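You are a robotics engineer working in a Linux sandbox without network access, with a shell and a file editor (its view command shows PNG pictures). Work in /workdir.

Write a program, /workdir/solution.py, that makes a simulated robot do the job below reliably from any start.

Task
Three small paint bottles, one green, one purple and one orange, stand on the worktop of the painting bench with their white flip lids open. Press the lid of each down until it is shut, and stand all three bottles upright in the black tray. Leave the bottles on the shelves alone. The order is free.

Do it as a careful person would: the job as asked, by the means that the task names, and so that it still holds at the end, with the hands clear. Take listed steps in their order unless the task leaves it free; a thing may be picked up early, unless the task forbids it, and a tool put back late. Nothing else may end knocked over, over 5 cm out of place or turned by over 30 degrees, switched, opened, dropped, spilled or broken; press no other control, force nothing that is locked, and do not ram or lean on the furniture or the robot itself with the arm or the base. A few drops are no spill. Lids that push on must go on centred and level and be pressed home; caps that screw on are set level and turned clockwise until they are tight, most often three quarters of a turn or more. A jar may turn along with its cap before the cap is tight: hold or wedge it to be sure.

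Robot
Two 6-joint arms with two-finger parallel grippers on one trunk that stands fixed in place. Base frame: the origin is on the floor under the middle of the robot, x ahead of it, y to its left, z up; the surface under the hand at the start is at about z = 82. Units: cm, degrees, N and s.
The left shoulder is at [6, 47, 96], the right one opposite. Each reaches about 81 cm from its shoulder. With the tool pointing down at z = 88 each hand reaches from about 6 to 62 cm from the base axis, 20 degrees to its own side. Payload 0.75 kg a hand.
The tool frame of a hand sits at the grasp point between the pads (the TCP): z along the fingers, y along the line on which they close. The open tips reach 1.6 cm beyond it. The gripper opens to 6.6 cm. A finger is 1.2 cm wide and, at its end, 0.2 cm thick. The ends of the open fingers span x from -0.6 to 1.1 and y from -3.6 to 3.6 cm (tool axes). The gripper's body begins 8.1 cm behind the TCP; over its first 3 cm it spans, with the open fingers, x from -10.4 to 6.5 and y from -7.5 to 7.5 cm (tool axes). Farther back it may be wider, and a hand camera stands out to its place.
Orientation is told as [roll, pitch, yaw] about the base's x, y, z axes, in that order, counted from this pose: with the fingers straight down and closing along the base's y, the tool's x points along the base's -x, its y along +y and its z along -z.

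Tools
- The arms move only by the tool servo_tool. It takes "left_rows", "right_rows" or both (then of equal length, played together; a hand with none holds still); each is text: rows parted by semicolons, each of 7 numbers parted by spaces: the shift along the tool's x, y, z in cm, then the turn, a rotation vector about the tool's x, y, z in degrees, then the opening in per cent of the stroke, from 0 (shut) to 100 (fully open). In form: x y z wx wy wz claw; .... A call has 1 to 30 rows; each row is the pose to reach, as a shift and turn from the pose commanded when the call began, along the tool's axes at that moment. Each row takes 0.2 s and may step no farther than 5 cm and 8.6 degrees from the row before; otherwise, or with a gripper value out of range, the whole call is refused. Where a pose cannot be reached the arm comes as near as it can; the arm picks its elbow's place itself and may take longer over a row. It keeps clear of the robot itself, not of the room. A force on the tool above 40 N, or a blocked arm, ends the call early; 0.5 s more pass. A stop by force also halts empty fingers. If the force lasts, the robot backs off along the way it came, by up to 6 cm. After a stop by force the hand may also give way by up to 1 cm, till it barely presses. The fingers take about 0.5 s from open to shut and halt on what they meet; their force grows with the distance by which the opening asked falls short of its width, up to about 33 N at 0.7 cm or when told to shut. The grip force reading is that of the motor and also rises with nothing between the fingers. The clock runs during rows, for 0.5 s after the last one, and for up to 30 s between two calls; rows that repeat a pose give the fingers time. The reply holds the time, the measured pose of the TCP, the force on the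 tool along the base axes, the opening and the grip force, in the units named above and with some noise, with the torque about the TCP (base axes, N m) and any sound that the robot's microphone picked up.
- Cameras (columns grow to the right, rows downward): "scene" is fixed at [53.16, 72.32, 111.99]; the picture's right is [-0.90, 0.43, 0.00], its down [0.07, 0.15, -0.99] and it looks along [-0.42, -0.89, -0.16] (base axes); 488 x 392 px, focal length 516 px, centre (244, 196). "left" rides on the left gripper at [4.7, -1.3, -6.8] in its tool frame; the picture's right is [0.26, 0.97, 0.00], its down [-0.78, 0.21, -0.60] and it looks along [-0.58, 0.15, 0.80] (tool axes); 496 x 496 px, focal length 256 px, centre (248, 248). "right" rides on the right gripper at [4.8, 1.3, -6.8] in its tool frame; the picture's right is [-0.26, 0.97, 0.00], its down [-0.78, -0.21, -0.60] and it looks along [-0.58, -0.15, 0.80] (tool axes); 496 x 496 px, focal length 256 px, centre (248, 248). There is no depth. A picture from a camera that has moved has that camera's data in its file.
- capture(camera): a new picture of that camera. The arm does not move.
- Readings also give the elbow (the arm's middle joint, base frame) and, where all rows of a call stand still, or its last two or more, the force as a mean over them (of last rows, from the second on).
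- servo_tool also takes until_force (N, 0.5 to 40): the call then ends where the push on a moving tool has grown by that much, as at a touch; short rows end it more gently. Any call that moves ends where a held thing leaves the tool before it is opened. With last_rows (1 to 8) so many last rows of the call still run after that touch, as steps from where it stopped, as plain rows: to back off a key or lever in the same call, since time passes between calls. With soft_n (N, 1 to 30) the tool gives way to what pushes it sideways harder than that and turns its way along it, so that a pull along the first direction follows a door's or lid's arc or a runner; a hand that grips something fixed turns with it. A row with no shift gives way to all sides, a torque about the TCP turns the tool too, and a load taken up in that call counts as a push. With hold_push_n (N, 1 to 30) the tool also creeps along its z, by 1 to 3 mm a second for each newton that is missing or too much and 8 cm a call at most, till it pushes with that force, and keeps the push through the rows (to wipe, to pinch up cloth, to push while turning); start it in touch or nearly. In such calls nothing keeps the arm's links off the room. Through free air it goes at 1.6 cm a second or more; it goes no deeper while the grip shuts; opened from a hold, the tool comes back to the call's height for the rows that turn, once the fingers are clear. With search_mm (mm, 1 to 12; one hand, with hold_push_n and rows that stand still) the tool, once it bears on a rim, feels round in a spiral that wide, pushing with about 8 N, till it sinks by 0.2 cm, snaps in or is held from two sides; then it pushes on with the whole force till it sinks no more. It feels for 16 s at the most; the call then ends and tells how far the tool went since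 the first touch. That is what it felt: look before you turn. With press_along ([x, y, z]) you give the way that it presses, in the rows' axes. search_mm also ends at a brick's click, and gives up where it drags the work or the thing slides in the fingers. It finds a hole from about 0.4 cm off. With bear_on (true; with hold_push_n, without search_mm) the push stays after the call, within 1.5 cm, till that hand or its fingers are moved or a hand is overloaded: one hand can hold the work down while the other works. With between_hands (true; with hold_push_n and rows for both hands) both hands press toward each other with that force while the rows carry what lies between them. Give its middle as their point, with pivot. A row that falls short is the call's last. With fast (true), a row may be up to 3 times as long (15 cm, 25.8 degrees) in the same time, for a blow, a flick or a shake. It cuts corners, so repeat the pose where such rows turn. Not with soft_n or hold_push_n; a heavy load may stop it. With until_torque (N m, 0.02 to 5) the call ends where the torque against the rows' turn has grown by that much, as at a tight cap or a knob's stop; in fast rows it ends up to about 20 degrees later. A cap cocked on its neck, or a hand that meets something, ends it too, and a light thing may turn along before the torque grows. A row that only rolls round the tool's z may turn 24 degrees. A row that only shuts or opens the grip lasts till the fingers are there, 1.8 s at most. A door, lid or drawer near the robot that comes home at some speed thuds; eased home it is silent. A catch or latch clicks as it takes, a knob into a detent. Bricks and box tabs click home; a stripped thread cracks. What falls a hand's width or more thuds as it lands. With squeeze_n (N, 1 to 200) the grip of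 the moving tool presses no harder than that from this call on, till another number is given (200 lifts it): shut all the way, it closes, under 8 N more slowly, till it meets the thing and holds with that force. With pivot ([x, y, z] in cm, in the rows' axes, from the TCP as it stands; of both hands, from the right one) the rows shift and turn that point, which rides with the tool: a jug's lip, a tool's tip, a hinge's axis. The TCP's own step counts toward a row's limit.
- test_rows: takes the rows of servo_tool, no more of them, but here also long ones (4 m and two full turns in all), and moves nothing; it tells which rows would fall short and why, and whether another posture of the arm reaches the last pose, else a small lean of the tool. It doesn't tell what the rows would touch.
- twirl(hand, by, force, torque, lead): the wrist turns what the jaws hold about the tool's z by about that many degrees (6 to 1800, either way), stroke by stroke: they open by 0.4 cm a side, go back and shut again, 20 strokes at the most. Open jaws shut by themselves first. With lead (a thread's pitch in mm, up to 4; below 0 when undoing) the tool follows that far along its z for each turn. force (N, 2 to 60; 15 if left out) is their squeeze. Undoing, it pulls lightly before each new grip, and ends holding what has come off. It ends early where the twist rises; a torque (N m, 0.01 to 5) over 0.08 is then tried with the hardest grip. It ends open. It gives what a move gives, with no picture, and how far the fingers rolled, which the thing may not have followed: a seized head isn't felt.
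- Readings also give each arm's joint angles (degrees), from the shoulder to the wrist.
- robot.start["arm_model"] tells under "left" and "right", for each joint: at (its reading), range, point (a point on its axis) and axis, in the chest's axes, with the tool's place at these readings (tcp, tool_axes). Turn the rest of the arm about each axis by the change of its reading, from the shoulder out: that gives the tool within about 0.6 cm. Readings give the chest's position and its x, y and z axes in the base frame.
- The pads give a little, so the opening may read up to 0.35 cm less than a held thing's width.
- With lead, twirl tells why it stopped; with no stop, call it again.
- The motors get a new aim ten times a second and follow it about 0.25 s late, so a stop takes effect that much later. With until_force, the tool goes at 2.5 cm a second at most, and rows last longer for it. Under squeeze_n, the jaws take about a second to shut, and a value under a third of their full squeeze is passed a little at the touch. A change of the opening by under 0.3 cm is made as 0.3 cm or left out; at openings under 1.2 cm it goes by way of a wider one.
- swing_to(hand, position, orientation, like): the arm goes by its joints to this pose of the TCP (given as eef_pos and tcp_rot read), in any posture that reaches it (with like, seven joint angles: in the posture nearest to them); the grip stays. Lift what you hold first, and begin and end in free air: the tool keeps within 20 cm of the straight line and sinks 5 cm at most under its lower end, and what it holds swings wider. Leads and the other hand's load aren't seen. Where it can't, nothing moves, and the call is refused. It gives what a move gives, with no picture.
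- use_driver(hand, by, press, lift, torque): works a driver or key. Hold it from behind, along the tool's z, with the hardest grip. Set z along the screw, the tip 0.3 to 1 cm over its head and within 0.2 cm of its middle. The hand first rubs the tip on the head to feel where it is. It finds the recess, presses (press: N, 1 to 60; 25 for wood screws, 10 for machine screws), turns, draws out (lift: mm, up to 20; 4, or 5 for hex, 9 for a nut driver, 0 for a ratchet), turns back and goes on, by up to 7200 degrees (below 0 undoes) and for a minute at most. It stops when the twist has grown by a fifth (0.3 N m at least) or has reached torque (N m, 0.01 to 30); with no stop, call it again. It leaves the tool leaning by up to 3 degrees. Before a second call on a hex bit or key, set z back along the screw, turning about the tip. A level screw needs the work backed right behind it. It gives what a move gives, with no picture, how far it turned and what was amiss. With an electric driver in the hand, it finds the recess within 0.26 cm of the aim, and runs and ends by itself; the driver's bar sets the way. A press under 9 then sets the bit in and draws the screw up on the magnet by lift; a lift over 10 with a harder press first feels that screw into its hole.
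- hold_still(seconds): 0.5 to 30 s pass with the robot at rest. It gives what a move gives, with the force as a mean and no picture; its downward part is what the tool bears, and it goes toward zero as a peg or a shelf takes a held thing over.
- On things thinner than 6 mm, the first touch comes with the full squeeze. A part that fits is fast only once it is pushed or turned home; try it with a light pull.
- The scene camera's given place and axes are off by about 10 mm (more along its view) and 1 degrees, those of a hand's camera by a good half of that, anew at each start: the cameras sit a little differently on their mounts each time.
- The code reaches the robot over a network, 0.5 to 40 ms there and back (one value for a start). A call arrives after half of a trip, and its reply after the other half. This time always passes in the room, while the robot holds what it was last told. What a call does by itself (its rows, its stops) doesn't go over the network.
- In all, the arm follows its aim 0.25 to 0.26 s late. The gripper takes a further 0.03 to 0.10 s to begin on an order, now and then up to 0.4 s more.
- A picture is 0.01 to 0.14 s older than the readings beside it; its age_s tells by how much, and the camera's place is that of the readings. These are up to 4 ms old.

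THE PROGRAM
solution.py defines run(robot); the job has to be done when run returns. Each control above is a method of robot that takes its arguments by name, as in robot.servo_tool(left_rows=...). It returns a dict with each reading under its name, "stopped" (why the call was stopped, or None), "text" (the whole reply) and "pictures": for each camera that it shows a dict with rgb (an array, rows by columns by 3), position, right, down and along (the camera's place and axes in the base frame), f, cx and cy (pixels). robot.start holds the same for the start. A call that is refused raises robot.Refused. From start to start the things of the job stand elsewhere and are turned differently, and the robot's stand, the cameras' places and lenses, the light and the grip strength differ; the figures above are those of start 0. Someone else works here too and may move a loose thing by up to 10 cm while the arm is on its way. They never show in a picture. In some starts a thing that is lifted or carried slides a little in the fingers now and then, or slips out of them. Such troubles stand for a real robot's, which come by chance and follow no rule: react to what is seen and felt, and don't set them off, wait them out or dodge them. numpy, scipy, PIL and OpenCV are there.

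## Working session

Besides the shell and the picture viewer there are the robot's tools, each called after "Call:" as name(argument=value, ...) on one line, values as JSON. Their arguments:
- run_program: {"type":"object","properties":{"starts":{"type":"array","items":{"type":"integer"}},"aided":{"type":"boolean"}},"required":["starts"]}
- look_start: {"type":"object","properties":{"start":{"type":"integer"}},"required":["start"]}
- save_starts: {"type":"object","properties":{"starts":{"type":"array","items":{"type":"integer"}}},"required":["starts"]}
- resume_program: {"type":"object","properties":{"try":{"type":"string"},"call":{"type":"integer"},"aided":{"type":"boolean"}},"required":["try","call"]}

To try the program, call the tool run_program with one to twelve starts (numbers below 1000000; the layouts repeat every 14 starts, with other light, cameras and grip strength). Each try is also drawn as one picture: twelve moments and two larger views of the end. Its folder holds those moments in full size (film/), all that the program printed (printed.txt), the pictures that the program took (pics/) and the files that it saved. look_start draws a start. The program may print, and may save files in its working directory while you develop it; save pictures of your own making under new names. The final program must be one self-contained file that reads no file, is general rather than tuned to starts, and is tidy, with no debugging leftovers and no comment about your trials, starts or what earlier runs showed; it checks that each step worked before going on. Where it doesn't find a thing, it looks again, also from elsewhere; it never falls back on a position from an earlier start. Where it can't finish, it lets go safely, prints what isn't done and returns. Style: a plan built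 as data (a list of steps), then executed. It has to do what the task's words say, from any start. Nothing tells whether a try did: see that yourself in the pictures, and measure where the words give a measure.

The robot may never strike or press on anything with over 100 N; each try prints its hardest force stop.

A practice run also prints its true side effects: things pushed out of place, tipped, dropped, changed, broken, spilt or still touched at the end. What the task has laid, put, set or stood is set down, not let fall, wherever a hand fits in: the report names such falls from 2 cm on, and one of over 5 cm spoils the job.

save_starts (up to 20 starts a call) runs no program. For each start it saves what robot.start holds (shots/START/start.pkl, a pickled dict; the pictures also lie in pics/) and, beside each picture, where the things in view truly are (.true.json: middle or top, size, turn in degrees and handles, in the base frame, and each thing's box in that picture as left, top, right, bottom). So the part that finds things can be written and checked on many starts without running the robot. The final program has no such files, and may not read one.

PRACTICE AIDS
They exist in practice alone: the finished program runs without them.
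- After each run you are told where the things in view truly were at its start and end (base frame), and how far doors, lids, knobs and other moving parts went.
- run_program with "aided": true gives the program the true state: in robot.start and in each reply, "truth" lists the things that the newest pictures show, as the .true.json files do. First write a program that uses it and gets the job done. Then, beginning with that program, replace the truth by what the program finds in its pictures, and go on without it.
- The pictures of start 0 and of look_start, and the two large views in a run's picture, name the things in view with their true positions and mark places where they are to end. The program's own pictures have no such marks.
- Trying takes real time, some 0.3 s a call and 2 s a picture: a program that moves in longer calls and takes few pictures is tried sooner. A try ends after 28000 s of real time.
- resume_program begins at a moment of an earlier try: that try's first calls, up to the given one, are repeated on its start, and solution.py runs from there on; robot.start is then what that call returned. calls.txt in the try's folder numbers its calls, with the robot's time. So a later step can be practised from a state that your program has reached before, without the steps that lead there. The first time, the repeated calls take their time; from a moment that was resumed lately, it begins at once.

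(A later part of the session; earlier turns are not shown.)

Call:
run_program(starts=[200,201,202,203,204,205,206,207,208,209,210,211])

```text
start 200: the program ran to its end; ended at 398 s after 221 calls; force stops 0; side effects: none; picture: runs/030_start200/film.png
truly, at the start (base frame, cm): flip lid middle [42.8, 7.8, 92.4], turned to 100.0 degrees (shut 0.0, open 150.0); settled paint bottle middle [43.3, 6.0, 86.5], turned 16.0 degrees; block tray top [35.8, -14.9, 82.4], turned -117.0 degrees; flip lid middle [50.1, -41.9, 92.4], turned to 100.0 degrees (shut 0.0, open 150.0); settled paint bottle middle [49.9, -40.0, 86.5], turned -173.0 degrees; flip lid middle [37.4, 15.4, 92.4], turned to 100.0 degrees (shut 0.0, open 150.0); settled paint bottle middle [36.9, 13.5, 86.5], turned -14.0 degrees; soil block tray middle [35.8, -14.9, 83.2], turned -117.0 degrees; medium clay pot middle [59.5, -21.0, 87.3], turned 147.0 degrees; wide paint brush middle [53.8, -1.3, 83.1], turned 0.0 degrees; blue paint jar middle [57.0, 15.0, 84.6], turned -90.0 degrees; wide paint brush middle [56.5, -1.5, 83.1], turned 0.0 degrees; banded clay pot middle [61.0, -35.0, 87.3], turned -91.0 degrees; ceramic brush rest middle [58.0, -0.5, 82.3], turned -90.0 degrees; yellow paint jar middle [57.0, 22.5, 84.6], turned -90.0 degrees; wide paint brush middle [59.2, -1.7, 83.1], turned 0.0 degrees
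truly, at the end (base frame, cm): flip lid middle [38.2, -15.3, 92.0], turned to -0.0 degrees (shut 0.0, open 150.0); settled paint bottle middle [38.2, -15.3, 86.9], turned -10.0 degrees; block tray top [35.8, -14.9, 82.4], turned -117.0 degrees; flip lid middle [29.8, -19.1, 92.0], turned to -0.0 degrees (shut 0.0, open 150.0); settled paint bottle middle [29.8, -19.1, 86.9], turned -149.0 degrees; flip lid middle [36.2, -8.0, 92.0], turned to -0.0 degrees (shut 0.0, open 150.0); settled paint bottle middle [36.2, -8.0, 86.9], turned -27.0 degrees; river pebble middle [57.0, -46.9, 83.1], turned 104.0 degrees; copper plant tag middle [55.5, -57.0, 82.1], turned -84.0 degrees; banded clay pot middle [61.0, -35.0, 87.3], turned -91.0 degrees; soil block tray middle [35.8, -14.9, 83.2], turned -117.0 degrees; tags and pebbles drawer middle [43.4, -50.3, 69.7], slid to 0.0 (shut 0.0, open 33.0); copper plant tag middle [55.5, -66.0, 82.1], turned -88.0 degrees; medium clay pot middle [59.5, -21.0, 87.3], turned 147.0 degrees
truly, parts that move: flip lid turns from 0 (shut) to 150 (open) degrees: 100 at the start, 45.2 to 100 on the way, 45.2 at the end; flip lid turns from 0 (shut) to 150 (open) degrees: 100 at the start, 100 to 100 on the way, 100 at the end; flip lid turns from 0 (shut) to 150 (open) degrees: 100 at the start, 100 to 100 on the way, 100 at the end; tags and pebbles drawer slides from 0 (shut) to 330 (open) mm: 0 at the start, 0 to 0 on the way, 0 at the end; brushes drawer slides from 0 (shut) to 330 (open) mm: 0 at the start, 0 to 0 on the way, 0 at the end; dryer switch turns from 0 (shut) to 44 (open) degrees: -0 at the start, -0 to -0 on the way, -0 at the end; banding wheel speed dial turns from 0 (shut) to 140 (open) degrees: 0 at the start,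 0 to 0 on the way, 0 at the end; markers drawer slides from 0 (shut) to 330 (open) mm: 0 at the start, 0 to 0 on the way, 0 at the end

start 201: the program ran to its end; ended at 387 s after 216 calls; force stops 0; side effects: none; picture: runs/030_start201/film.png
truly, at the start (base frame, cm): flip lid middle [46.4, 36.2, 92.4], turned to 100.0 degrees (shut 0.0, open 150.0); settled paint bottle middle [46.8, 34.3, 86.5], turned 11.0 degrees; block tray top [36.0, -5.4, 82.4], turned 58.0 degrees; flip lid middle [29.3, -25.0, 92.4], turned to 100.0 degrees (shut 0.0, open 150.0); settled paint bottle middle [31.0, -24.1, 86.5], turned 117.0 degrees; flip lid middle [46.1, 21.1, 92.4], turned to 100.0 degrees (shut 0.0, open 150.0); settled paint bottle middle [44.9, 22.6, 86.5], turned -140.0 degrees; soil block tray middle [36.0, -5.4, 83.2], turned 58.0 degrees; medium clay pot middle [59.5, -11.0, 87.3], turned 147.0 degrees; wooden name board middle [57.5, 79.0, 82.4], turned -87.0 degrees; wide paint brush middle [53.8, 8.7, 83.1], turned 0.0 degrees; brushes drawer middle [43.4, 70.3, 69.7], slid to 0.0 (shut 0.0, open 33.0); wide paint brush middle [56.5, 8.5, 83.1], turned 0.0 degrees; wide paint brush middle [59.2, 8.3, 83.1], turned 0.0 degrees; ceramic brush rest middle [58.0, 9.5, 82.3], turned -90.0 degrees; dryer switch middle [71.7, -14.2, 112.1], turned to -0.0 degrees (shut 0.0, open 44.0)
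truly, at the end (base frame, cm): flip lid middle [41.9, -1.6, 92.0], turned to -0.0 degrees (shut 0.0, open 150.0); settled paint bottle middle [41.9, -1.5, 86.9], turned -41.0 degrees; block tray top [36.0, -5.4, 82.4], turned 58.0 degrees; flip lid middle [34.5, -11.7, 92.0], turned to -0.0 degrees (shut 0.0, open 150.0); settled paint bottle middle [34.5, -11.7, 86.9], turned 122.0 degrees; flip lid middle [33.5, -3.5, 92.0], turned to -0.0 degrees (shut 0.0, open 150.0); settled paint bottle middle [33.5, -3.5, 86.9], turned -169.0 degrees; red paint jar middle [57.0, 40.0, 84.6], turned -90.0 degrees; copper plant tag middle [55.5, -47.0, 82.1], turned -84.0 degrees; yellow paint jar middle [57.0, 32.5, 84.6], turned -90.0 degrees; river pebble middle [57.0, -36.9, 83.1], turned 104.0 degrees; copper plant tag middle [55.5, -56.0, 82.1], turned -88.0 degrees; blue paint jar middle [57.0, 25.0, 84.6], turned -90.0 degrees; tags and pebbles drawer middle [43.4, -40.3, 69.7], slid to 0.0 (shut 0.0, open 33.0); banded clay pot middle [61.0, -25.0, 87.3], turned -91.0 degrees; painted pebble middle [57.0, -68.1, 83.1], turned 131.0 degrees
truly, parts that move: flip lid turns from 0 (shut) to 150 (open) degrees: 100 at the start, 73.6 to 100 on the way, 73.6 at the end; flip lid turns from 0 (shut) to 150 (open) degrees: 100 at the start, 100 to 100 on the way, 100 at the end; flip lid turns from 0 (shut) to 150 (open) degrees: 100 at the start, 100 to 100 on the way, 100 at the end; brushes drawer slides from 0 (shut) to 330 (open) mm: 0 at the start, 0 to 0 on the way, 0 at the end; dryer switch turns from 0 (shut) to 44 (open) degrees: -0 at the start, -0 to -0 on the way, -0 at the end; tags and pebbles drawer slides from 0 (shut) to 330 (open) mm: 0 at the start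, 0 to 0 on the way, 0 at the end; flip lid turns from 0 (shut) to 150 (open) degrees: 100 at the start, 100 to 100 on the way, 100 at the end; flip lid turns from 0 (shut) to 150 (open) degrees: 70.8 at the start, 70.8 to 70.8 on the way, 70.8 at the end

start 202: the program ran to its end; ended at 385 s after 223 calls; force stops 0; side effects: none; picture: runs/030_start202/film.png
truly, at the start (base frame, cm): flip lid middle [36.4, 24.4, 92.4], turned to 100.0 degrees (shut 0.0, open 150.0); settled paint bottle middle [36.4, 26.3, 86.5], turned 179.0 degrees; block tray top [37.5, -12.1, 82.4], turned 85.0 degrees; flip lid middle [45.4, -40.1, 92.4], turned to 100.0 degrees (shut 0.0, open 150.0); settled paint bottle middle [47.3, -39.8, 86.5], turned 100.0 degrees; flip lid middle [31.1, 5.3, 92.4], turned to 100.0 degrees (shut 0.0, open 150.0); settled paint bottle middle [29.4, 4.5, 86.5], turned -64.0 degrees; banded clay pot middle [61.0, -30.0, 87.3], turned -91.0 degrees; soil block tray middle [37.5, -12.1, 83.2], turned 85.0 degrees; medium clay pot middle [59.5, -16.0, 87.3], turned 148.0 degrees; wide paint brush middle [53.8, 3.7, 83.1], turned 0.0 degrees; river pebble middle [57.0, -41.9, 83.1], turned 104.0 degrees; wide paint brush middle [56.5, 3.5, 83.1], turned 0.0 degrees; dryer switch middle [71.7, -19.2, 112.1], turned to -0.0 degrees (shut 0.0, open 44.0); ceramic brush rest middle [58.0, 4.5, 82.3], turned -90.0 degrees; blue paint jar middle [57.0, 20.0, 84.6], turned -90.0 degrees
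truly, at the end (base frame, cm): flip lid middle [35.0, -5.9, 92.0], turned to -0.0 degrees (shut 0.0, open 150.0); settled paint bottle middle [35.0, -5.9, 86.9], turned 153.0 degrees; flip lid middle [33.8, -18.3, 92.0], turned to -0.0 degrees (shut 0.0, open 150.0); settled paint bottle middle [33.8, -18.4, 86.9], turned -166.0 degrees; flip lid middle [40.3, -12.2, 92.0], turned to -0.0 degrees (shut 0.0, open 150.0); settled paint bottle middle [40.3, -12.2, 86.9], turned -84.0 degrees; river pebble middle [57.0, -41.9, 83.1], turned 104.0 degrees; copper plant tag middle [55.5, -52.0, 82.1], turned -84.0 degrees; red paint jar middle [57.0, 35.0, 84.6], turned -90.0 degrees; copper plant tag middle [55.5, -61.0, 82.1], turned -88.0 degrees; yellow paint jar middle [57.0, 27.5, 84.6], turned -90.0 degrees; banded clay pot middle [61.0, -30.0, 87.3], turned -91.0 degrees; tags and pebbles drawer middle [43.4, -45.3, 69.7], slid to 0.0 (shut 0.0, open 33.0); soil block tray middle [37.5, -12.1, 83.2], turned 85.0 degrees; blue paint jar middle [57.0, 20.0, 84.6], turned -90.0 degrees
truly, parts that move: flip lid turns from 0 (shut) to 150 (open) degrees: 100 at the start, 100 to 100 on the way, 100 at the end; flip lid turns from 0 (shut) to 150 (open) degrees: 100 at the start, 100 to 100 on the way, 100 at the end; flip lid turns from 0 (shut) to 150 (open) degrees: 100 at the start, 100 to 100 on the way, 100 at the end; dryer switch turns from 0 (shut) to 44 (open) degrees: -0 at the start, -0 to -0 on the way, -0 at the end; tags and pebbles drawer slides from 0 (shut) to 330 (open) mm: 0 at the start, 0 to 0 on the way, 0 at the end; markers drawer slides from 0 (shut) to 330 (open) mm: 0 at the start, 0 to 0 on the way, 0 at the end; flip lid turns from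 0 (shut) to 150 (open) degrees: 100.2 at the start, 71.3 to 100.2 on the way, 71.3 at the end; flip lid turns from 0 (shut) to 150 (open) degrees: 71.3 at the start, 71.3 to 71.3 on the way, 71.3 at the end

start 203: the program ran to its end; ended at 372 s after 214 calls; force stops 0; side effects: none; picture: runs/030_start203/film.png
truly, at the start (base frame, cm): flip lid middle [38.3, 27.8, 92.4], turned to 100.0 degrees (shut 0.0, open 150.0); settled paint bottle middle [39.8, 29.0, 86.5], turned 129.0 degrees; block tray top [31.5, 0.5, 82.4], turned -118.0 degrees; flip lid middle [36.4, -20.0, 92.4], turned to 100.0 degrees (shut 0.0, open 150.0); settled paint bottle middle [38.2, -19.3, 86.5], turned 112.0 degrees; flip lid middle [28.4, 24.9, 92.4], turned to 100.0 degrees (shut 0.0, open 150.0); settled paint bottle middle [30.3, 25.2, 86.5], turned 98.0 degrees; soil block tray middle [31.5, 0.5, 83.2], turned -118.0 degrees; wide paint brush middle [48.8, 8.7, 83.1], turned 0.0 degrees; medium clay pot middle [54.5, -11.0, 87.3], turned 147.0 degrees; wide paint brush middle [51.5, 8.5, 83.1], turned 0.0 degrees; wide paint brush middle [54.2, 8.3, 83.1], turned 0.0 degrees; ceramic brush rest middle [53.0, 9.5, 82.3], turned -90.0 degrees; blue paint jar middle [52.0, 25.0, 84.6], turned -90.0 degrees; yellow paint jar middle [52.0, 32.5, 84.6], turned -90.0 degrees; wide paint brush middle [56.9, 8.1, 83.1], turned 0.0 degrees
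truly, at the end (base frame, cm): flip lid middle [28.5, 1.5, 92.0], turned to -0.0 degrees (shut 0.0, open 150.0); settled paint bottle middle [28.5, 1.5, 86.9], turned 96.0 degrees; block tray top [31.5, 0.5, 82.4], turned -117.0 degrees; flip lid middle [31.0, -6.7, 92.0], turned to -0.0 degrees (shut 0.0, open 150.0); settled paint bottle middle [31.0, -6.7, 86.9], turned 129.0 degrees; flip lid middle [36.5, 5.0, 92.0], turned to -0.0 degrees (shut 0.0, open 150.0); settled paint bottle middle [36.5, 5.0, 86.9], turned 103.0 degrees; red paint jar middle [52.0, 40.0, 84.6], turned -90.0 degrees; copper plant tag middle [50.5, -47.0, 82.1], turned -84.0 degrees; river pebble middle [52.0, -36.9, 83.1], turned 104.0 degrees; yellow paint jar middle [52.0, 32.5, 84.6], turned -90.0 degrees; copper plant tag middle [50.5, -56.0, 82.1], turned -88.0 degrees; blue paint jar middle [52.0, 25.0, 84.6], turned -90.0 degrees; banded clay pot middle [56.0, -25.0, 87.3], turned -91.0 degrees; painted pebble middle [52.0, -68.1, 83.1], turned 131.0 degrees
truly, parts that move: flip lid turns from 0 (shut) to 150 (open) degrees: 100 at the start, 100 to 100 on the way, 100 at the end; flip lid turns from 0 (shut) to 150 (open) degrees: 100 at the start, 100 to 100 on the way, 100 at the end; flip lid turns from 0 (shut) to 150 (open) degrees: 100 at the start, 100 to 100 on the way, 100 at the end; dryer switch turns from 0 (shut) to 44 (open) degrees: -0 at the start, -0 to -0 on the way, -0 at the end; flip lid turns from 0 (shut) to 150 (open) degrees: 100.4 at the start, 100.4 to 100.4 on the way, 100.4 at the end; flip lid turns from 0 (shut) to 150 (open) degrees: 74.3 at the start, 74.2 to 74.3 on the way, 74.2 at the end; flip lid turns from 0 (shut) to 150 (open) degrees: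 74.3 at the start, 74.3 to 74.3 on the way, 74.3 at the end; flip lid turns from 0 (shut) to 150 (open) degrees: 74.9 at the start, 74.9 to 74.9 on the way, 74.9 at the end

start 204: the program ran to its end; ended at 385 s after 222 calls; force stops 0; side effects: none; picture: runs/030_start204/film.png
truly, at the start (base frame, cm): flip lid middle [41.4, 17.3, 92.4], turned to 100.0 degrees (shut 0.0, open 150.0); settled paint bottle middle [40.8, 15.5, 86.5], turned -18.0 degrees; block tray top [35.4, -3.0, 82.4], turned 137.0 degrees; flip lid middle [43.0, -23.1, 92.4], turned to 100.0 degrees (shut 0.0, open 150.0); settled paint bottle middle [44.3, -24.5, 86.5], turned 43.0 degrees; flip lid middle [34.7, 29.6, 92.4], turned to 100.0 degrees (shut 0.0, open 150.0); settled paint bottle middle [36.2, 28.4, 86.5], turned 50.0 degrees; soil block tray middle [35.4, -3.0, 83.2], turned 137.0 degrees; yellow paint jar middle [57.0, 27.5, 84.6], turned -90.0 degrees; red paint jar middle [57.0, 35.0, 84.6], turned -90.0 degrees; blue paint jar middle [57.0, 20.0, 84.6], turned -90.0 degrees; wide paint brush middle [53.8, 3.7, 83.1], turned 0.0 degrees; medium clay pot middle [59.5, -16.0, 87.3], turned 147.0 degrees; wide paint brush middle [56.5, 3.5, 83.1], turned 0.0 degrees; wide paint brush middle [59.2, 3.3, 83.1], turned 0.0 degrees; ceramic brush rest middle [58.0, 4.5, 82.3], turned -90.0 degrees
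truly, at the end (base frame, cm): flip lid middle [37.4, -1.8, 92.0], turned to -0.0 degrees (shut 0.0, open 150.0); settled paint bottle middle [37.5, -1.7, 86.9], turned -30.0 degrees; block tray top [35.4, -3.0, 82.4], turned 137.0 degrees; flip lid middle [37.5, -9.3, 92.0], turned to -0.0 degrees (shut 0.0, open 150.0); settled paint bottle middle [37.5, -9.3, 86.9], turned 61.0 degrees; flip lid middle [28.9, -2.2, 92.0], turned to -0.0 degrees (shut 0.0, open 150.0); settled paint bottle middle [28.9, -2.2, 86.9], turned 4.0 degrees; river pebble middle [57.0, -41.9, 83.1], turned 104.0 degrees; copper plant tag middle [55.5, -52.0, 82.1], turned -84.0 degrees; copper plant tag middle [55.5, -61.0, 82.1], turned -88.0 degrees; banded clay pot middle [61.0, -30.0, 87.3], turned -91.0 degrees; yellow paint jar middle [57.0, 27.5, 84.6], turned -90.0 degrees; tags and pebbles drawer middle [43.4, -45.3, 69.7], slid to 0.0 (shut 0.0, open 33.0); blue paint jar middle [57.0, 20.0, 84.6], turned -90.0 degrees
truly, parts that move: flip lid turns from 0 (shut) to 150 (open) degrees: 100 at the start, 100 to 100 on the way, 100 at the end; flip lid turns from 0 (shut) to 150 (open) degrees: 100 at the start, 100 to 100 on the way, 100 at the end; flip lid turns from 0 (shut) to 150 (open) degrees: 100 at the start, 71.8 to 100 on the way, 71.8 at the end; tags and pebbles drawer slides from 0 (shut) to 330 (open) mm: 0 at the start, 0 to 0 on the way, 0 at the end; dryer switch turns from 0 (shut) to 44 (open) degrees: -0 at the start, -0 to -0 on the way, -0 at the end; markers drawer slides from 0 (shut) to 330 (open) mm: 0 at the start, 0 to 0 on the way, 0 at the end; flip lid turns from 0 (shut) to 150 (open) degrees: 100.1 at the start, 100.1 to 100.1 on the way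, 100.1 at the end; flip lid turns from 0 (shut) to 150 (open) degrees: 71.4 at the start, 71.4 to 71.4 on the way, 71.4 at the end

start 205: the program ran to its end; ended at 406 s after 231 calls; force stops 0; side effects: none; picture: runs/030_start205/film.png
truly, at the start (base frame, cm): flip lid middle [35.6, 24.2, 92.4], turned to 100.0 degrees (shut 0.0, open 150.0); settled paint bottle middle [33.7, 23.9, 86.5], turned -82.0 degrees; block tray top [35.9, -6.1, 82.4], turned -118.0 degrees; flip lid middle [32.7, -35.2, 92.4], turned to 100.0 degrees (shut 0.0, open 150.0); settled paint bottle middle [34.5, -36.0, 86.5], turned 66.0 degrees; flip lid middle [41.6, 21.0, 92.4], turned to 100.0 degrees (shut 0.0, open 150.0); settled paint bottle middle [43.2, 22.1, 86.5], turned 125.0 degrees; soil block tray middle [35.9, -6.1, 83.2], turned -118.0 degrees; blue paint jar middle [57.0, 20.0, 84.6], turned -90.0 degrees; yellow paint jar middle [57.0, 27.5, 84.6], turned -90.0 degrees; red paint jar middle [57.0, 35.0, 84.6], turned -90.0 degrees; medium clay pot middle [59.5, -16.0, 87.3], turned 147.0 degrees; wide paint brush middle [53.8, 3.7, 83.1], turned 0.0 degrees; wide paint brush middle [56.5, 3.5, 83.1], turned 0.0 degrees; ceramic brush rest middle [58.0, 4.5, 82.3], turned -90.0 degrees; wide paint brush middle [59.2, 3.3, 83.1], turned 0.0 degrees
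truly, at the end (base frame, cm): flip lid middle [36.1, 0.6, 92.0], turned to -0.0 degrees (shut 0.0, open 150.0); settled paint bottle middle [36.2, 0.6, 86.9], turned -100.0 degrees; block tray top [35.9, -6.1, 82.4], turned -118.0 degrees; flip lid middle [30.9, -10.6, 92.0], turned to -0.0 degrees (shut 0.0, open 150.0); settled paint bottle middle [30.8, -10.6, 86.9], turned 99.0 degrees; flip lid middle [38.2, -8.4, 92.0], turned to -0.0 degrees (shut 0.0, open 150.0); settled paint bottle middle [38.2, -8.4, 86.9], turned 163.0 degrees; river pebble middle [57.0, -41.9, 83.1], turned 104.0 degrees; copper plant tag middle [55.5, -52.0, 82.1], turned -84.0 degrees; yellow paint jar middle [57.0, 27.5, 84.6], turned -90.0 degrees; copper plant tag middle [55.5, -61.0, 82.1], turned -88.0 degrees; banded clay pot middle [61.0, -30.0, 87.3], turned -91.0 degrees; tags and pebbles drawer middle [43.4, -45.3, 69.7], slid to 0.0 (shut 0.0, open 33.0); blue paint jar middle [57.0, 20.0, 84.6], turned -90.0 degrees
truly, parts that move: flip lid turns from 0 (shut) to 150 (open) degrees: 100 at the start, 71.9 to 100 on the way, 71.9 at the end; flip lid turns from 0 (shut) to 150 (open) degrees: 100 at the start, -0 to 100 on the way, -0 at the end; flip lid turns from 0 (shut) to 150 (open) degrees: 100 at the start, -0 to 100 on the way, -0 at the end; tags and pebbles drawer slides from 0 (shut) to 330 (open) mm: 0 at the start, 0 to 0 on the way, 0 at the end; banding wheel speed dial turns from 0 (shut) to 140 (open) degrees: 0 at the start, 0 to 0 on the way, 0 at the end; markers drawer slides from 0 (shut) to 330 (open) mm: 0 at the start, 0 to 0 on the way, 0 at the end; flip lid turns from 0 (shut) to 150 (open) degrees: 100.1 at the start, 70.8 to 100.1 on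 the way, 70.8 at the end; flip lid turns from 0 (shut) to 150 (open) degrees: 70.6 at the start, 70.6 to 70.6 on the way, 70.6 at the end

start 206: the program ran to its end; ended at 379 s after 211 calls; force stops 0; side effects: none; picture: runs/030_start206/film.png
truly, at the start (base frame, cm): flip lid middle [38.3, 34.4, 92.4], turned to 100.0 degrees (shut 0.0, open 150.0); settled paint bottle middle [36.7, 33.3, 86.5], turned -56.0 degrees; block tray top [38.2, 1.1, 82.4], turned 76.0 degrees; flip lid middle [32.1, -32.1, 92.4], turned to 100.0 degrees (shut 0.0, open 150.0); settled paint bottle middle [33.0, -30.4, 86.5], turned 152.0 degrees; flip lid middle [32.6, 25.2, 92.4], turned to 100.0 degrees (shut 0.0, open 150.0); settled paint bottle middle [30.8, 25.8, 86.5], turned -110.0 degrees; soil block tray middle [38.2, 1.1, 83.2], turned 76.0 degrees; blue paint jar middle [57.0, 25.0, 84.6], turned -90.0 degrees; medium clay pot middle [59.5, -11.0, 87.3], turned 148.0 degrees; wide paint brush middle [53.8, 8.7, 83.1], turned 0.0 degrees; yellow paint jar middle [57.0, 32.5, 84.6], turned -90.0 degrees; wide paint brush middle [56.5, 8.5, 83.1], turned 0.0 degrees; ceramic brush rest middle [58.0, 9.5, 82.3], turned -90.0 degrees; red paint jar middle [57.0, 40.0, 84.6], turned -90.0 degrees; wide paint brush middle [59.2, 8.3, 83.1], turned 0.0 degrees
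truly, at the end (base frame, cm): flip lid middle [42.0, 6.7, 92.0], turned to -0.0 degrees (shut 0.0, open 150.0); settled paint bottle middle [42.1, 6.7, 86.9], turned -80.0 degrees; block tray top [38.2, 1.1, 82.4], turned 77.0 degrees; flip lid middle [39.3, -6.0, 92.0], turned to -0.0 degrees (shut 0.0, open 150.0); settled paint bottle middle [39.3, -6.0, 86.9], turned -173.0 degrees; flip lid middle [35.6, 1.6, 92.0], turned to -0.0 degrees (shut 0.0, open 150.0); settled paint bottle middle [35.6, 1.5, 86.9], turned -127.0 degrees; red paint jar middle [57.0, 40.0, 84.6], turned -90.0 degrees; copper plant tag middle [55.5, -47.0, 82.1], turned -84.0 degrees; river pebble middle [57.0, -36.9, 83.1], turned 104.0 degrees; yellow paint jar middle [57.0, 32.5, 84.6], turned -90.0 degrees; copper plant tag middle [55.5, -56.0, 82.1], turned -88.0 degrees; blue paint jar middle [57.0, 25.0, 84.6], turned -90.0 degrees; tags and pebbles drawer middle [43.4, -40.3, 69.7], slid to 0.0 (shut 0.0, open 33.0); banded clay pot middle [61.0, -25.0, 87.3], turned -91.0 degrees; painted pebble middle [57.1, -68.1, 83.1], turned 131.0 degrees
truly, parts that move: flip lid turns from 0 (shut) to 150 (open) degrees: 100 at the start, -0 to 100 on the way, -0 at the end; flip lid turns from 0 (shut) to 150 (open) degrees: 100 at the start, 100 to 100.1 on the way, 100.1 at the end; flip lid turns from 0 (shut) to 150 (open) degrees: 100 at the start, -0 to 100 on the way, -0 at the end; tags and pebbles drawer slides from 0 (shut) to 330 (open) mm: 0 at the start, 0 to 0 on the way, 0 at the end; markers drawer slides from 0 (shut) to 330 (open) mm: 0 at the start, 0 to 0 on the way, 0 at the end; flip lid turns from 0 (shut) to 150 (open) degrees: 100.1 at the start, -0 to 100.1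 on the way, -0 at the end; flip lid turns from 0 (shut) to 150 (open) degrees: 72.4 at the start, 72.4 to 72.4 on the way, 72.4 at the end; flip lid turns from 0 (shut) to 150 (open) degrees: 40.4 at the start, 40.4 to 40.4 on the way, 40.4 at the end

start 207: the program ran to its end; ended at 428 s after 255 calls; force stops 0; side effects: none; picture: runs/030_start207/film.png
truly, at the start (base frame, cm): flip lid middle [47.7, 16.7, 92.4], turned to 100.0 degrees (shut 0.0, open 150.0); settled paint bottle middle [49.1, 15.4, 86.5], turned 46.0 degrees; block tray top [37.7, -1.7, 82.4], turned -97.0 degrees; flip lid middle [44.9, -19.7, 92.4], turned to 100.0 degrees (shut 0.0, open 150.0); settled paint bottle middle [43.1, -19.2, 86.5], turned -106.0 degrees; flip lid middle [33.6, 17.2, 92.4], turned to 100.0 degrees (shut 0.0, open 150.0); settled paint bottle middle [32.0, 16.1, 86.5], turned -54.0 degrees; soil block tray middle [37.7, -1.7, 83.2], turned -97.0 degrees; wooden name board middle [57.5, 74.0, 82.4], turned -87.0 degrees; wide paint brush middle [53.8, 3.7, 83.1], turned 0.0 degrees; medium clay pot middle [59.5, -16.0, 87.3], turned 148.0 degrees; wide paint brush middle [56.5, 3.5, 83.1], turned 0.0 degrees; small clay saucer middle [59.5, 89.0, 83.1], turned 173.0 degrees; brushes drawer middle [43.4, 65.3, 69.7], slid to 0.0 (shut 0.0, open 33.0); wide paint brush middle [59.2, 3.3, 83.1], turned 0.0 degrees; ceramic brush rest middle [58.0, 4.5, 82.3], turned -90.0 degrees
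truly, at the end (base frame, cm): flip lid middle [35.2, -0.5, 92.0], turned to -0.0 degrees (shut 0.0, open 150.0); settled paint bottle middle [35.2, -0.4, 86.9], turned 23.0 degrees; block tray top [37.7, -1.7, 82.4], turned -97.0 degrees; flip lid middle [37.2, -8.3, 92.0], turned to -0.0 degrees (shut 0.0, open 150.0); settled paint bottle middle [37.2, -8.3, 86.9], turned -42.0 degrees; flip lid middle [41.5, 4.3, 92.0], turned to -0.0 degrees (shut 0.0, open 150.0); settled paint bottle middle [41.6, 4.3, 86.9], turned -59.0 degrees; river pebble middle [57.0, -41.9, 83.1], turned 104.0 degrees; copper plant tag middle [55.5, -52.0, 82.1], turned -84.0 degrees; red paint jar middle [57.0, 35.0, 84.6], turned -90.0 degrees; copper plant tag middle [55.5, -61.0, 82.1], turned -88.0 degrees; banded clay pot middle [61.0, -30.0, 87.3], turned -91.0 degrees; yellow paint jar middle [57.0, 27.5, 84.6], turned -90.0 degrees; tags and pebbles drawer middle [43.4, -45.3, 69.7], slid to 0.0 (shut 0.0, open 33.0); blue paint jar middle [57.0, 20.0, 84.6], turned -90.0 degrees
truly, parts that move: flip lid turns from 0 (shut) to 150 (open) degrees: 100 at the start, 100 to 100 on the way, 100 at the end; flip lid turns from 0 (shut) to 150 (open) degrees: 100 at the start, 100 to 100 on the way, 100 at the end; flip lid turns from 0 (shut) to 150 (open) degrees: 100 at the start, 100 to 100 on the way, 100 at the end; brushes drawer slides from 0 (shut) to 330 (open) mm: 0 at the start, 0 to 0 on the way, 0 at the end; tags and pebbles drawer slides from 0 (shut) to 330 (open) mm: 0 at the start, 0 to 0 on the way, 0 at the end; dryer switch turns from 0 (shut) to 44 (open) degrees: -0 at the start, -0 to -0 on the way, -0 at the end; flip lid turns from 0 (shut) to 150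 (open) degrees: 100.4 at the start, 100.4 to 100.4 on the way, 100.4 at the end; flip lid turns from 0 (shut) to 150 (open) degrees: 71.3 at the start, -0 to 71.7 on the way, -0 at the end
put_in_tray: the purple bottle has slid in the fingers

start 208: the program ran to its end; ended at 400 s after 235 calls; force stops 0; side effects: none; picture: runs/030_start208/film.png
truly, at the start (base frame, cm): flip lid middle [39.0, 16.6, 92.4], turned to 100.0 degrees (shut 0.0, open 150.0); settled paint bottle middle [38.8, 14.7, 86.5], turned -6.0 degrees; block tray top [34.5, -10.1, 82.4], turned -53.0 degrees; flip lid middle [39.9, -30.5, 92.4], turned to 100.0 degrees (shut 0.0, open 150.0); settled paint bottle middle [38.9, -32.1, 86.5], turned -32.0 degrees; flip lid middle [39.5, 22.8, 92.4], turned to 100.0 degrees (shut 0.0, open 150.0); settled paint bottle middle [37.7, 22.1, 86.5], turned -69.0 degrees; soil block tray middle [34.5, -10.1, 83.2], turned -53.0 degrees; wide paint brush middle [53.8, 3.7, 83.1], turned 0.0 degrees; medium clay pot middle [59.5, -16.0, 87.3], turned 148.0 degrees; wide paint brush middle [56.5, 3.5, 83.1], turned 0.0 degrees; blue paint jar middle [57.0, 20.0, 84.6], turned -90.0 degrees; ceramic brush rest middle [58.0, 4.5, 82.3], turned -90.0 degrees; wide paint brush middle [59.2, 3.3, 83.1], turned 0.0 degrees; markers drawer middle [43.4, 10.0, 69.7], slid to 0.0 (shut 0.0, open 33.0); yellow paint jar middle [57.0, 27.5, 84.6], turned -90.0 degrees
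truly, at the end (base frame, cm): flip lid middle [35.1, -5.2, 92.0], turned to -0.0 degrees (shut 0.0, open 150.0); settled paint bottle middle [35.2, -5.2, 86.9], turned -71.0 degrees; flip lid middle [28.9, -6.6, 92.0], turned to -0.0 degrees (shut 0.0, open 150.0); settled paint bottle middle [28.9, -6.6, 86.9], turned -54.0 degrees; river pebble middle [57.0, -41.9, 83.1], turned 104.0 degrees; copper plant tag middle [55.5, -52.0, 82.1], turned -84.0 degrees; red paint jar middle [57.0, 35.0, 84.6], turned -90.0 degrees; copper plant tag middle [55.5, -61.0, 82.1], turned -88.0 degrees; yellow paint jar middle [57.0, 27.5, 84.6], turned -90.0 degrees; banded clay pot middle [61.0, -30.0, 87.3], turned -91.0 degrees; tags and pebbles drawer middle [43.4, -45.3, 69.7], slid to 0.0 (shut 0.0, open 33.0); soil block tray middle [34.5, -10.1, 83.2], turned -53.0 degrees
truly, parts that move: flip lid turns from 0 (shut) to 150 (open) degrees: 100 at the start, 100 to 100 on the way, 100 at the end; flip lid turns from 0 (shut) to 150 (open) degrees: 100 at the start, 100 to 100 on the way, 100 at the end; flip lid turns from 0 (shut) to 150 (open) degrees: 100 at the start, 100 to 100 on the way, 100 at the end; markers drawer slides from 0 (shut) to 330 (open) mm: 0 at the start, 0 to 0 on the way, 0 at the end; tags and pebbles drawer slides from 0 (shut) to 330 (open) mm: 0 at the start, 0 to 0 on the way, 0 at the end; dryer switch turns from 0 (shut) to 44 (open) degrees: -0 at the start, -0 to -0 on the way, -0 at the end; flip lid turns from 0 (shut) to 150 (open) degrees: 100.7 at the start, 100.7 to 100.7 on the way, 100.7 at the end; flip lid turns from 0 (shut) to 150 (open) degrees: 71.4 at the start, 71.4 to 71.4 on the way, 71.4 at the end

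start 209: the program ran to its end; ended at 521 s after 310 calls; force stops 0; side effects: none; picture: runs/030_start209/film.png
truly, at the start (base frame, cm): flip lid middle [49.9, 13.8, 92.4], turned to 100.0 degrees (shut 0.0, open 150.0); settled paint bottle middle [49.4, 15.6, 86.5], turned -164.0 degrees; block tray top [30.6, -5.8, 82.4], turned 87.0 degrees; flip lid middle [33.6, -19.8, 92.4], turned to 100.0 degrees (shut 0.0, open 150.0); settled paint bottle middle [31.8, -20.4, 86.5], turned -73.0 degrees; flip lid middle [29.5, 30.8, 92.4], turned to 100.0 degrees (shut 0.0, open 150.0); settled paint bottle middle [29.8, 28.9, 86.5], turned 9.0 degrees; soil block tray middle [30.6, -5.8, 83.2], turned 87.0 degrees; yellow paint jar middle [57.0, 27.5, 84.6], turned -90.0 degrees; red paint jar middle [57.0, 35.0, 84.6], turned -90.0 degrees; blue paint jar middle [57.0, 20.0, 84.6], turned -90.0 degrees; medium clay pot middle [59.5, -16.0, 87.3], turned 148.0 degrees; wide paint brush middle [53.8, 3.7, 83.1], turned 0.0 degrees; wide paint brush middle [56.5, 3.5, 83.1], turned 0.0 degrees; wide paint brush middle [59.2, 3.3, 83.1], turned 0.0 degrees; ceramic brush rest middle [58.0, 4.5, 82.3], turned -90.0 degrees
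truly, at the end (base frame, cm): flip lid middle [28.0, -5.2, 92.0], turned to -0.0 degrees (shut 0.0, open 150.0); settled paint bottle middle [27.9, -5.3, 86.9], turned 139.0 degrees; block tray top [30.6, -5.8, 82.4], turned 87.0 degrees; flip lid middle [33.3, -12.5, 92.0], turned to -0.0 degrees (shut 0.0, open 150.0); settled paint bottle middle [33.3, -12.5, 86.9], turned -100.0 degrees; flip lid middle [33.8, 1.0, 92.0], turned to -0.0 degrees (shut 0.0, open 150.0); settled paint bottle middle [33.8, 1.0, 86.9], turned -76.0 degrees; river pebble middle [57.0, -41.9, 83.1], turned 104.0 degrees; copper plant tag middle [55.5, -52.0, 82.1], turned -84.0 degrees; red paint jar middle [57.0, 35.0, 84.6], turned -90.0 degrees; copper plant tag middle [55.5, -61.0, 82.1], turned -88.0 degrees; yellow paint jar middle [57.0, 27.5, 84.6], turned -90.0 degrees; banded clay pot middle [61.0, -30.0, 87.3], turned -91.0 degrees; tags and pebbles drawer middle [43.4, -45.3, 69.7], slid to 0.0 (shut 0.0, open 33.0); blue paint jar middle [57.0, 20.0, 84.6], turned -90.0 degrees
truly, parts that move: flip lid turns from 0 (shut) to 150 (open) degrees: 100 at the start, 100 to 100 on the way, 100 at the end; flip lid turns from 0 (shut) to 150 (open) degrees: 100 at the start, 100 to 100.1 on the way, 100.1 at the end; flip lid turns from 0 (shut) to 150 (open) degrees: 100 at the start, 100 to 100 on the way, 100 at the end; tags and pebbles drawer slides from 0 (shut) to 330 (open) mm: 0 at the start, 0 to 0 on the way, 0 at the end; dryer switch turns from 0 (shut) to 44 (open) degrees: -0 at the start, -0 to -0 on the way, -0 at the end; flip lid turns from 0 (shut) to 150 (open) degrees: 72 at the start, 72 to 72 on the way, 72 at the end; flip lid turns from 0 (shut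) to 150 (open) degrees: 72 at the start, 72 to 72 on the way, 72 at the end; flip lid turns from 0 (shut) to 150 (open) degrees: 72 at the start, 72 to 72 on the way, 72 at the end
put_in_tray: the green bottle is not where it was
put_in_tray: the orange bottle has slid in the fingers
put_in_tray: the orange bottle has slid in the fingers

start 210: the program ran to its end; ended at 393 s after 223 calls; force stops 0; side effects: none; picture: runs/030_start210/film.png
truly, at the start (base frame, cm): flip lid middle [39.6, 12.5, 92.4], turned to 100.0 degrees (shut 0.0, open 150.0); settled paint bottle middle [38.3, 13.9, 86.5], turned -138.0 degrees; block tray top [37.9, -8.9, 82.4], turned -90.0 degrees; flip lid middle [36.9, -31.5, 92.4], turned to 100.0 degrees (shut 0.0, open 150.0); settled paint bottle middle [36.9, -33.4, 86.5], turned 1.0 degrees; flip lid middle [34.3, 27.5, 92.4], turned to 100.0 degrees (shut 0.0, open 150.0); settled paint bottle middle [32.4, 27.7, 86.5], turned -96.0 degrees; soil block tray middle [37.9, -8.9, 83.2], turned -90.0 degrees; medium clay pot middle [59.5, -16.0, 87.3], turned 148.0 degrees; wide paint brush middle [53.8, 3.7, 83.1], turned 0.0 degrees; blue paint jar middle [57.0, 20.0, 84.6], turned -90.0 degrees; wide paint brush middle [56.5, 3.5, 83.1], turned 0.0 degrees; yellow paint jar middle [57.0, 27.5, 84.6], turned -90.0 degrees; ceramic brush rest middle [58.0, 4.5, 82.3], turned -90.0 degrees; wide paint brush middle [59.2, 3.3, 83.1], turned 0.0 degrees; markers drawer middle [43.4, 10.0, 69.7], slid to 0.0 (shut 0.0, open 33.0)
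truly, at the end (base frame, cm): flip lid middle [40.8, -7.1, 92.0], turned to -0.0 degrees (shut 0.0, open 150.0); settled paint bottle middle [40.8, -7.2, 86.9], turned -177.0 degrees; block tray top [37.9, -8.9, 82.4], turned -90.0 degrees; flip lid middle [38.2, -15.8, 92.0], turned to -0.0 degrees (shut 0.0, open 150.0); settled paint bottle middle [38.2, -15.8, 86.9], turned 24.0 degrees; flip lid middle [35.7, -2.5, 92.0], turned to -0.0 degrees (shut 0.0, open 150.0); settled paint bottle middle [35.8, -2.5, 86.9], turned -108.0 degrees; river pebble middle [57.0, -41.9, 83.1], turned 104.0 degrees; copper plant tag middle [55.5, -52.0, 82.1], turned -84.0 degrees; copper plant tag middle [55.5, -61.0, 82.1], turned -88.0 degrees; banded clay pot middle [61.0, -30.0, 87.3], turned -91.0 degrees; tags and pebbles drawer middle [43.4, -45.3, 69.7], slid to 0.0 (shut 0.0, open 33.0)
truly, parts that move: flip lid turns from 0 (shut) to 150 (open) degrees: 100 at the start, 100 to 100 on the way, 100 at the end; flip lid turns from 0 (shut) to 150 (open) degrees: 100 at the start, 71.1 to 100 on the way, 71.1 at the end; flip lid turns from 0 (shut) to 150 (open) degrees: 100 at the start, 100 to 100 on the way, 100 at the end; markers drawer slides from 0 (shut) to 330 (open) mm: 0 at the start, 0 to 0 on the way, 0 at the end; tags and pebbles drawer slides from 0 (shut) to 330 (open) mm: 0 at the start, 0 to 0 on the way, 0 at the end; flip lid turns from 0 (shut) to 150 (open) degrees: 99.9 at the start, 99.9 to 99.9 on the way, 99.9 at the end; flip lid turns from 0 (shut) to 150 (open) degrees: 72.9 at the start, 44.6 to 73.5 on the way, 44.6 at the end; flip lid turns from 0 (shut) to 150 (open) degrees: 73 at the start, 73 to 73 on the way, 73 at the end

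start 211: the program ran to its end; ended at 377 s after 219 calls; force stops 0; side effects: none; picture: runs/030_start211/film.png
truly, at the start (base frame, cm): flip lid middle [50.7, 32.6, 92.4], turned to 100.0 degrees (shut 0.0, open 150.0); settled paint bottle middle [49.9, 34.4, 86.5], turned -156.0 degrees; block tray top [35.3, 0.4, 82.4], turned 93.0 degrees; flip lid middle [36.1, -13.9, 92.4], turned to 100.0 degrees (shut 0.0, open 150.0); settled paint bottle middle [34.6, -15.1, 86.5], turned -51.0 degrees; flip lid middle [36.8, 32.9, 92.4], turned to 100.0 degrees (shut 0.0, open 150.0); settled paint bottle middle [37.9, 34.5, 86.5], turned 144.0 degrees; copper plant tag middle [55.5, -47.0, 82.1], turned -84.0 degrees; copper plant tag middle [55.5, -56.0, 82.1], turned -88.0 degrees; river pebble middle [57.0, -36.9, 83.1], turned 104.0 degrees; painted pebble middle [57.1, -68.1, 83.1], turned 131.0 degrees; banded clay pot middle [61.0, -25.0, 87.3], turned -91.0 degrees; yellow paint jar middle [57.0, 32.5, 84.6], turned -90.0 degrees; red paint jar middle [57.0, 40.0, 84.6], turned -90.0 degrees; blue paint jar middle [57.0, 25.0, 84.6], turned -90.0 degrees; embosser word dial middle [69.8, -61.8, 85.5], turned to 0.0 degrees (shut 0.0, open 180.0)
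truly, at the end (base frame, cm): flip lid middle [37.8, 6.9, 92.0], turned to -0.0 degrees (shut 0.0, open 150.0); settled paint bottle middle [37.8, 6.9, 86.9], turned 168.0 degrees; block tray top [35.3, 0.4, 82.4], turned 93.0 degrees; flip lid middle [38.6, -5.7, 92.0], turned to -0.0 degrees (shut 0.0, open 150.0); settled paint bottle middle [38.7, -5.7, 86.9], turned -61.0 degrees; flip lid middle [32.5, -0.1, 92.0], turned to -0.0 degrees (shut 0.0, open 150.0); settled paint bottle middle [32.5, -0.1, 86.9], turned 121.0 degrees; red paint jar middle [57.0, 40.0, 84.6], turned -90.0 degrees; copper plant tag middle [55.5, -47.0, 82.1], turned -84.0 degrees; river pebble middle [57.0, -36.9, 83.1], turned 104.0 degrees; copper plant tag middle [55.5, -56.0, 82.1], turned -88.0 degrees; yellow paint jar middle [57.0, 32.5, 84.6], turned -90.0 degrees; blue paint jar middle [57.0, 25.0, 84.6], turned -90.0 degrees; tags and pebbles drawer middle [43.4, -40.3, 69.7], slid to 0.0 (shut 0.0, open 33.0); banded clay pot middle [61.0, -25.0, 87.3], turned -91.0 degrees; painted pebble middle [57.1, -68.1, 83.1], turned 131.0 degrees
truly, parts that move: flip lid turns from 0 (shut) to 150 (open) degrees: 100 at the start, 100 to 100 on the way, 100 at the end; flip lid turns from 0 (shut) to 150 (open) degrees: 100 at the start, 70.6 to 100 on the way, 70.6 at the end; flip lid turns from 0 (shut) to 150 (open) degrees: 100 at the start, 71.6 to 100.3 on the way, 71.7 at the end; embosser word dial turns from 0 (shut) to 180 (open) degrees: 0 at the start, 0 to 0 on the way, 0 at the end; embosser lever turns from 0 (shut) to 55 (open) degrees: -0 at the start, -0 to -0 on the way, -0 at the end; tags and pebbles drawer slides from 0 (shut) to 330 (open) mm: 0 at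 the start, 0 to 0 on the way, 0 at the end; flip lid turns from 0 (shut) to 150 (open) degrees: 70.6 at the start, 70.6 to 70.6 on the way, 70.6 at the end; flip lid turns from 0 (shut) to 150 (open) degrees: 41.1 at the start, 41.1 to 41.1 on the way, 41.1 at the end
```

View /workdir/runs/030_start208/film.png

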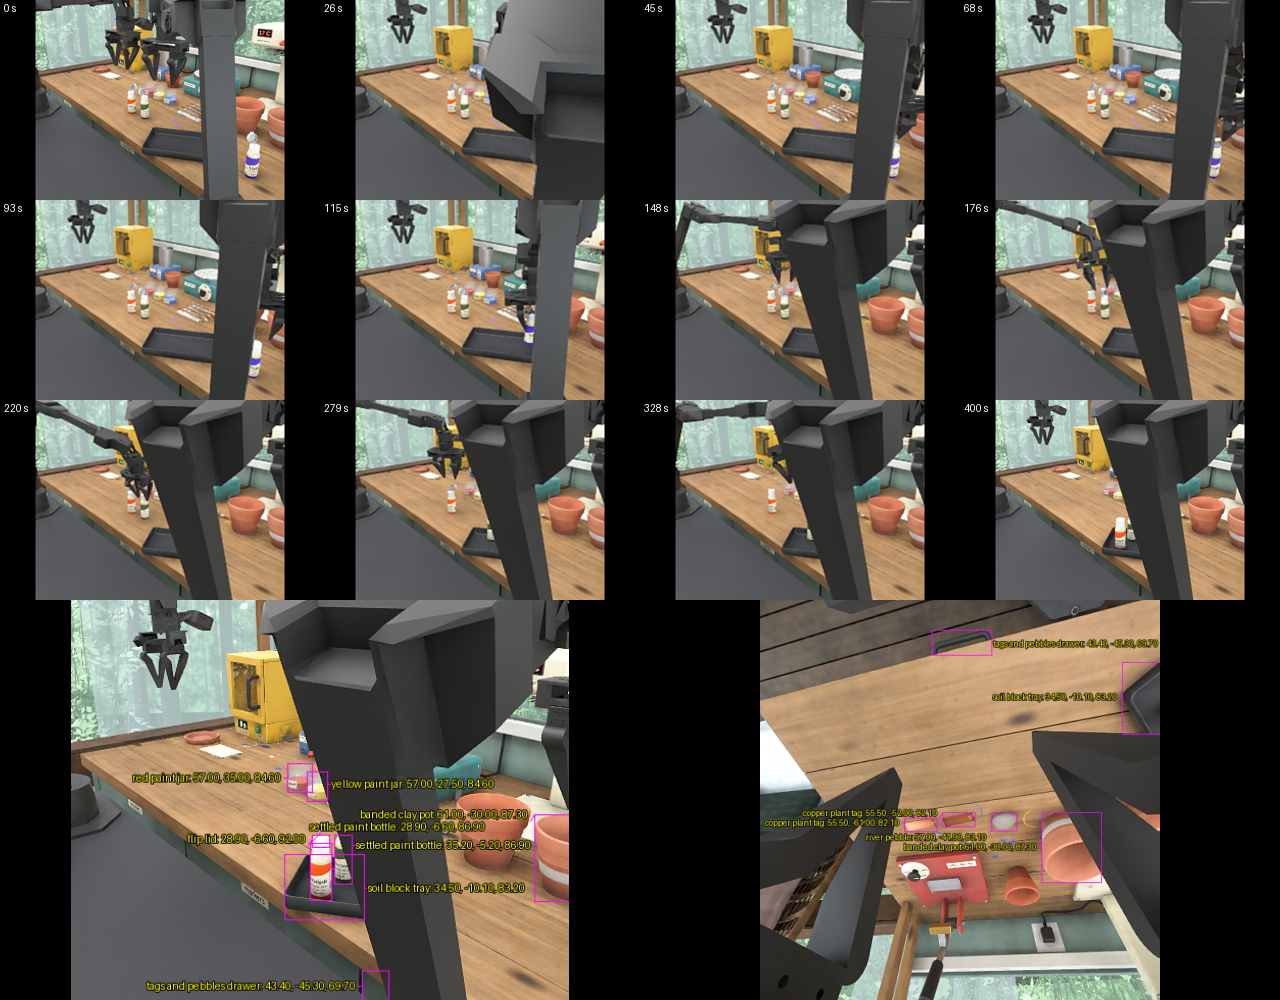

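View /workdir/runs/030_start209/film.png

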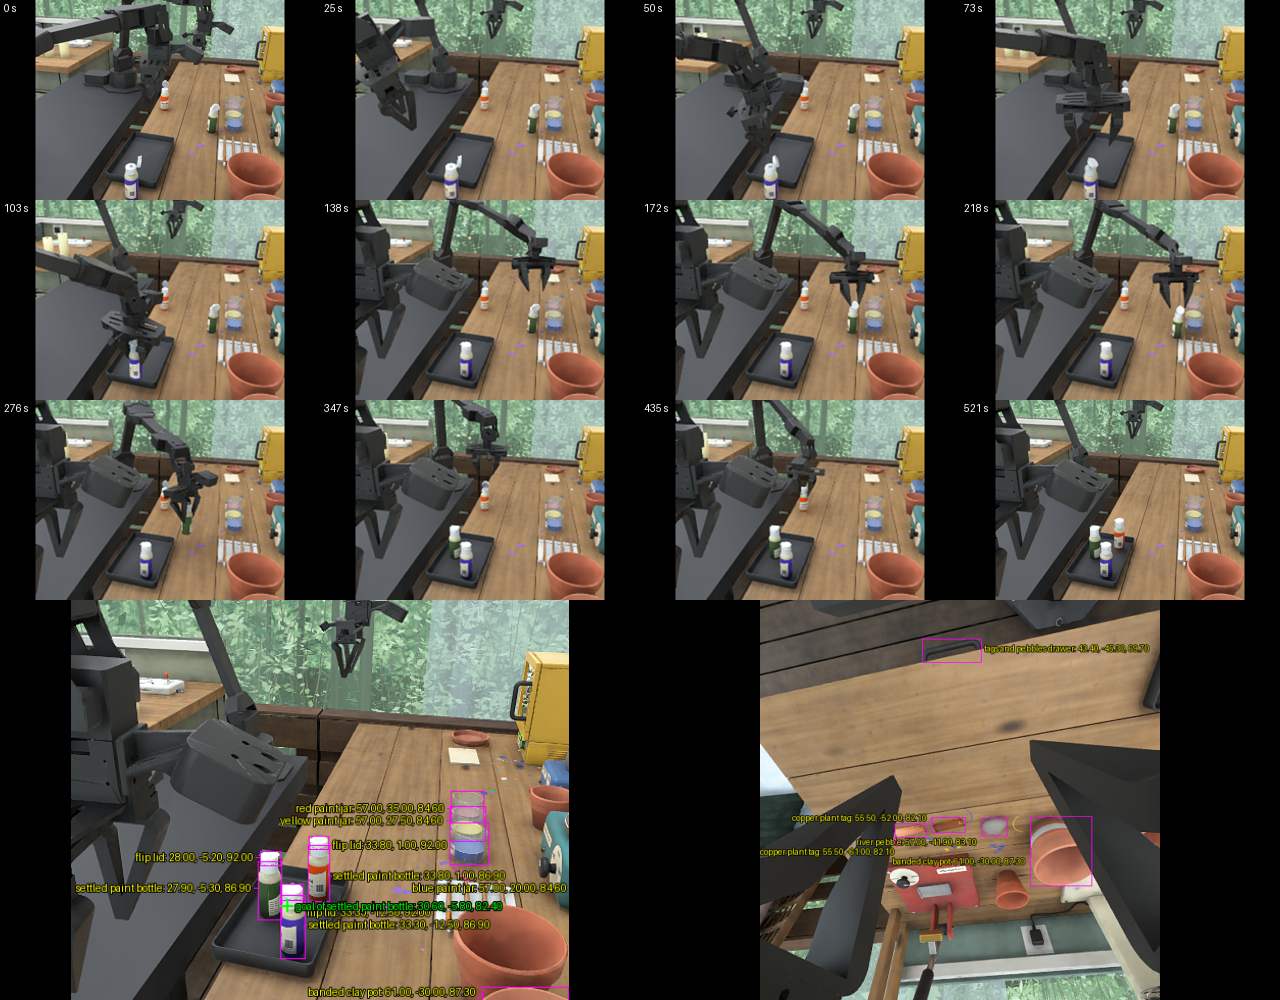

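```bash
cd /workdir/runs/030_start208; ls; ls pics | tail -8; ls pics | wc -l; grep -c click calls.txt; tail -3 calls.txt | cut -c1-250; cd ../030_start209; grep -n capture calls.txt | head -70 | cut -c1-60 | paste - - - | head -30
```

```text
calls.txt
film
film.png
pics
printed.txt
solution.py
267_right.json
267_right.png
269_right.json
269_right.png
271_right.json
271_right.png
273_right.json
273_right.png
144
0
233 395.5 s servo_tool
234 395.5 s capture
235 400.2 s servo_tool
4:4 7.8 s capture	6:6 10.2 s capture	8:8 12.3 s capture
10:10 14.8 s capture	12:12 18.3 s capture	15:15 24.6 s capture
17:17 27.4 s capture	19:19 31.8 s capture	21:21 35.4 s capture
23:23 37.9 s capture	31:31 49.7 s capture	33:33 53.4 s capture
35:35 56.3 s capture	45:45 72.7 s capture	51:51 84.8 s capture
53:53 88.7 s capture	58:58 93.4 s capture	61:61 97.5 s capture
63:63 99.3 s capture	65:65 102.9 s capture	67:67 106.8 s capture
69:69 110.2 s capture	76:76 122.6 s capture	80:80 132.8 s capture
82:82 138.4 s capture	84:84 142.3 s capture	86:86 146.1 s capture
88:88 149.9 s capture	90:90 153.8 s capture	92:92 157.9 s capture
97:97 163.4 s capture	108:108 178.7 s capture	110:110 181.9 s capture
112:112 184.8 s capture	123:123 199.4 s capture	125:125 203.0 s capture
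128:128 206.6 s capture	139:139 224.3 s capture	145:145 238.8 s capture
147:147 243.1 s capture	151:151 248.7 s capture	153:153 252.2 s capture
155:155 257.2 s capture	157:157 261.2 s capture	159:159 262.9 s capture
164:164 268.5 s capture	166:166 270.3 s capture	168:168 275.7 s capture
170:170 279.4 s capture	172:172 283.1 s capture	174:174 286.6 s capture
176:176 291.6 s capture	185:185 310.7 s capture	188:188 317.9 s capture
191:191 325.4 s capture	193:193 328.9 s capture	195:195 330.7 s capture
200:200 335.2 s capture	210:210 348.6 s capture	212:212 351.6 s capture
214:214 354.2 s capture	222:222 368.3 s capture	231:231 383.5 s capture
233:233 388.1 s capture	235:235 389.8 s capture	238:238 393.4 s capture
240:240 395.2 s capture	241:241 396.5 s capture	248:248 407.9 s capture
250:250 412.2 s capture		
```

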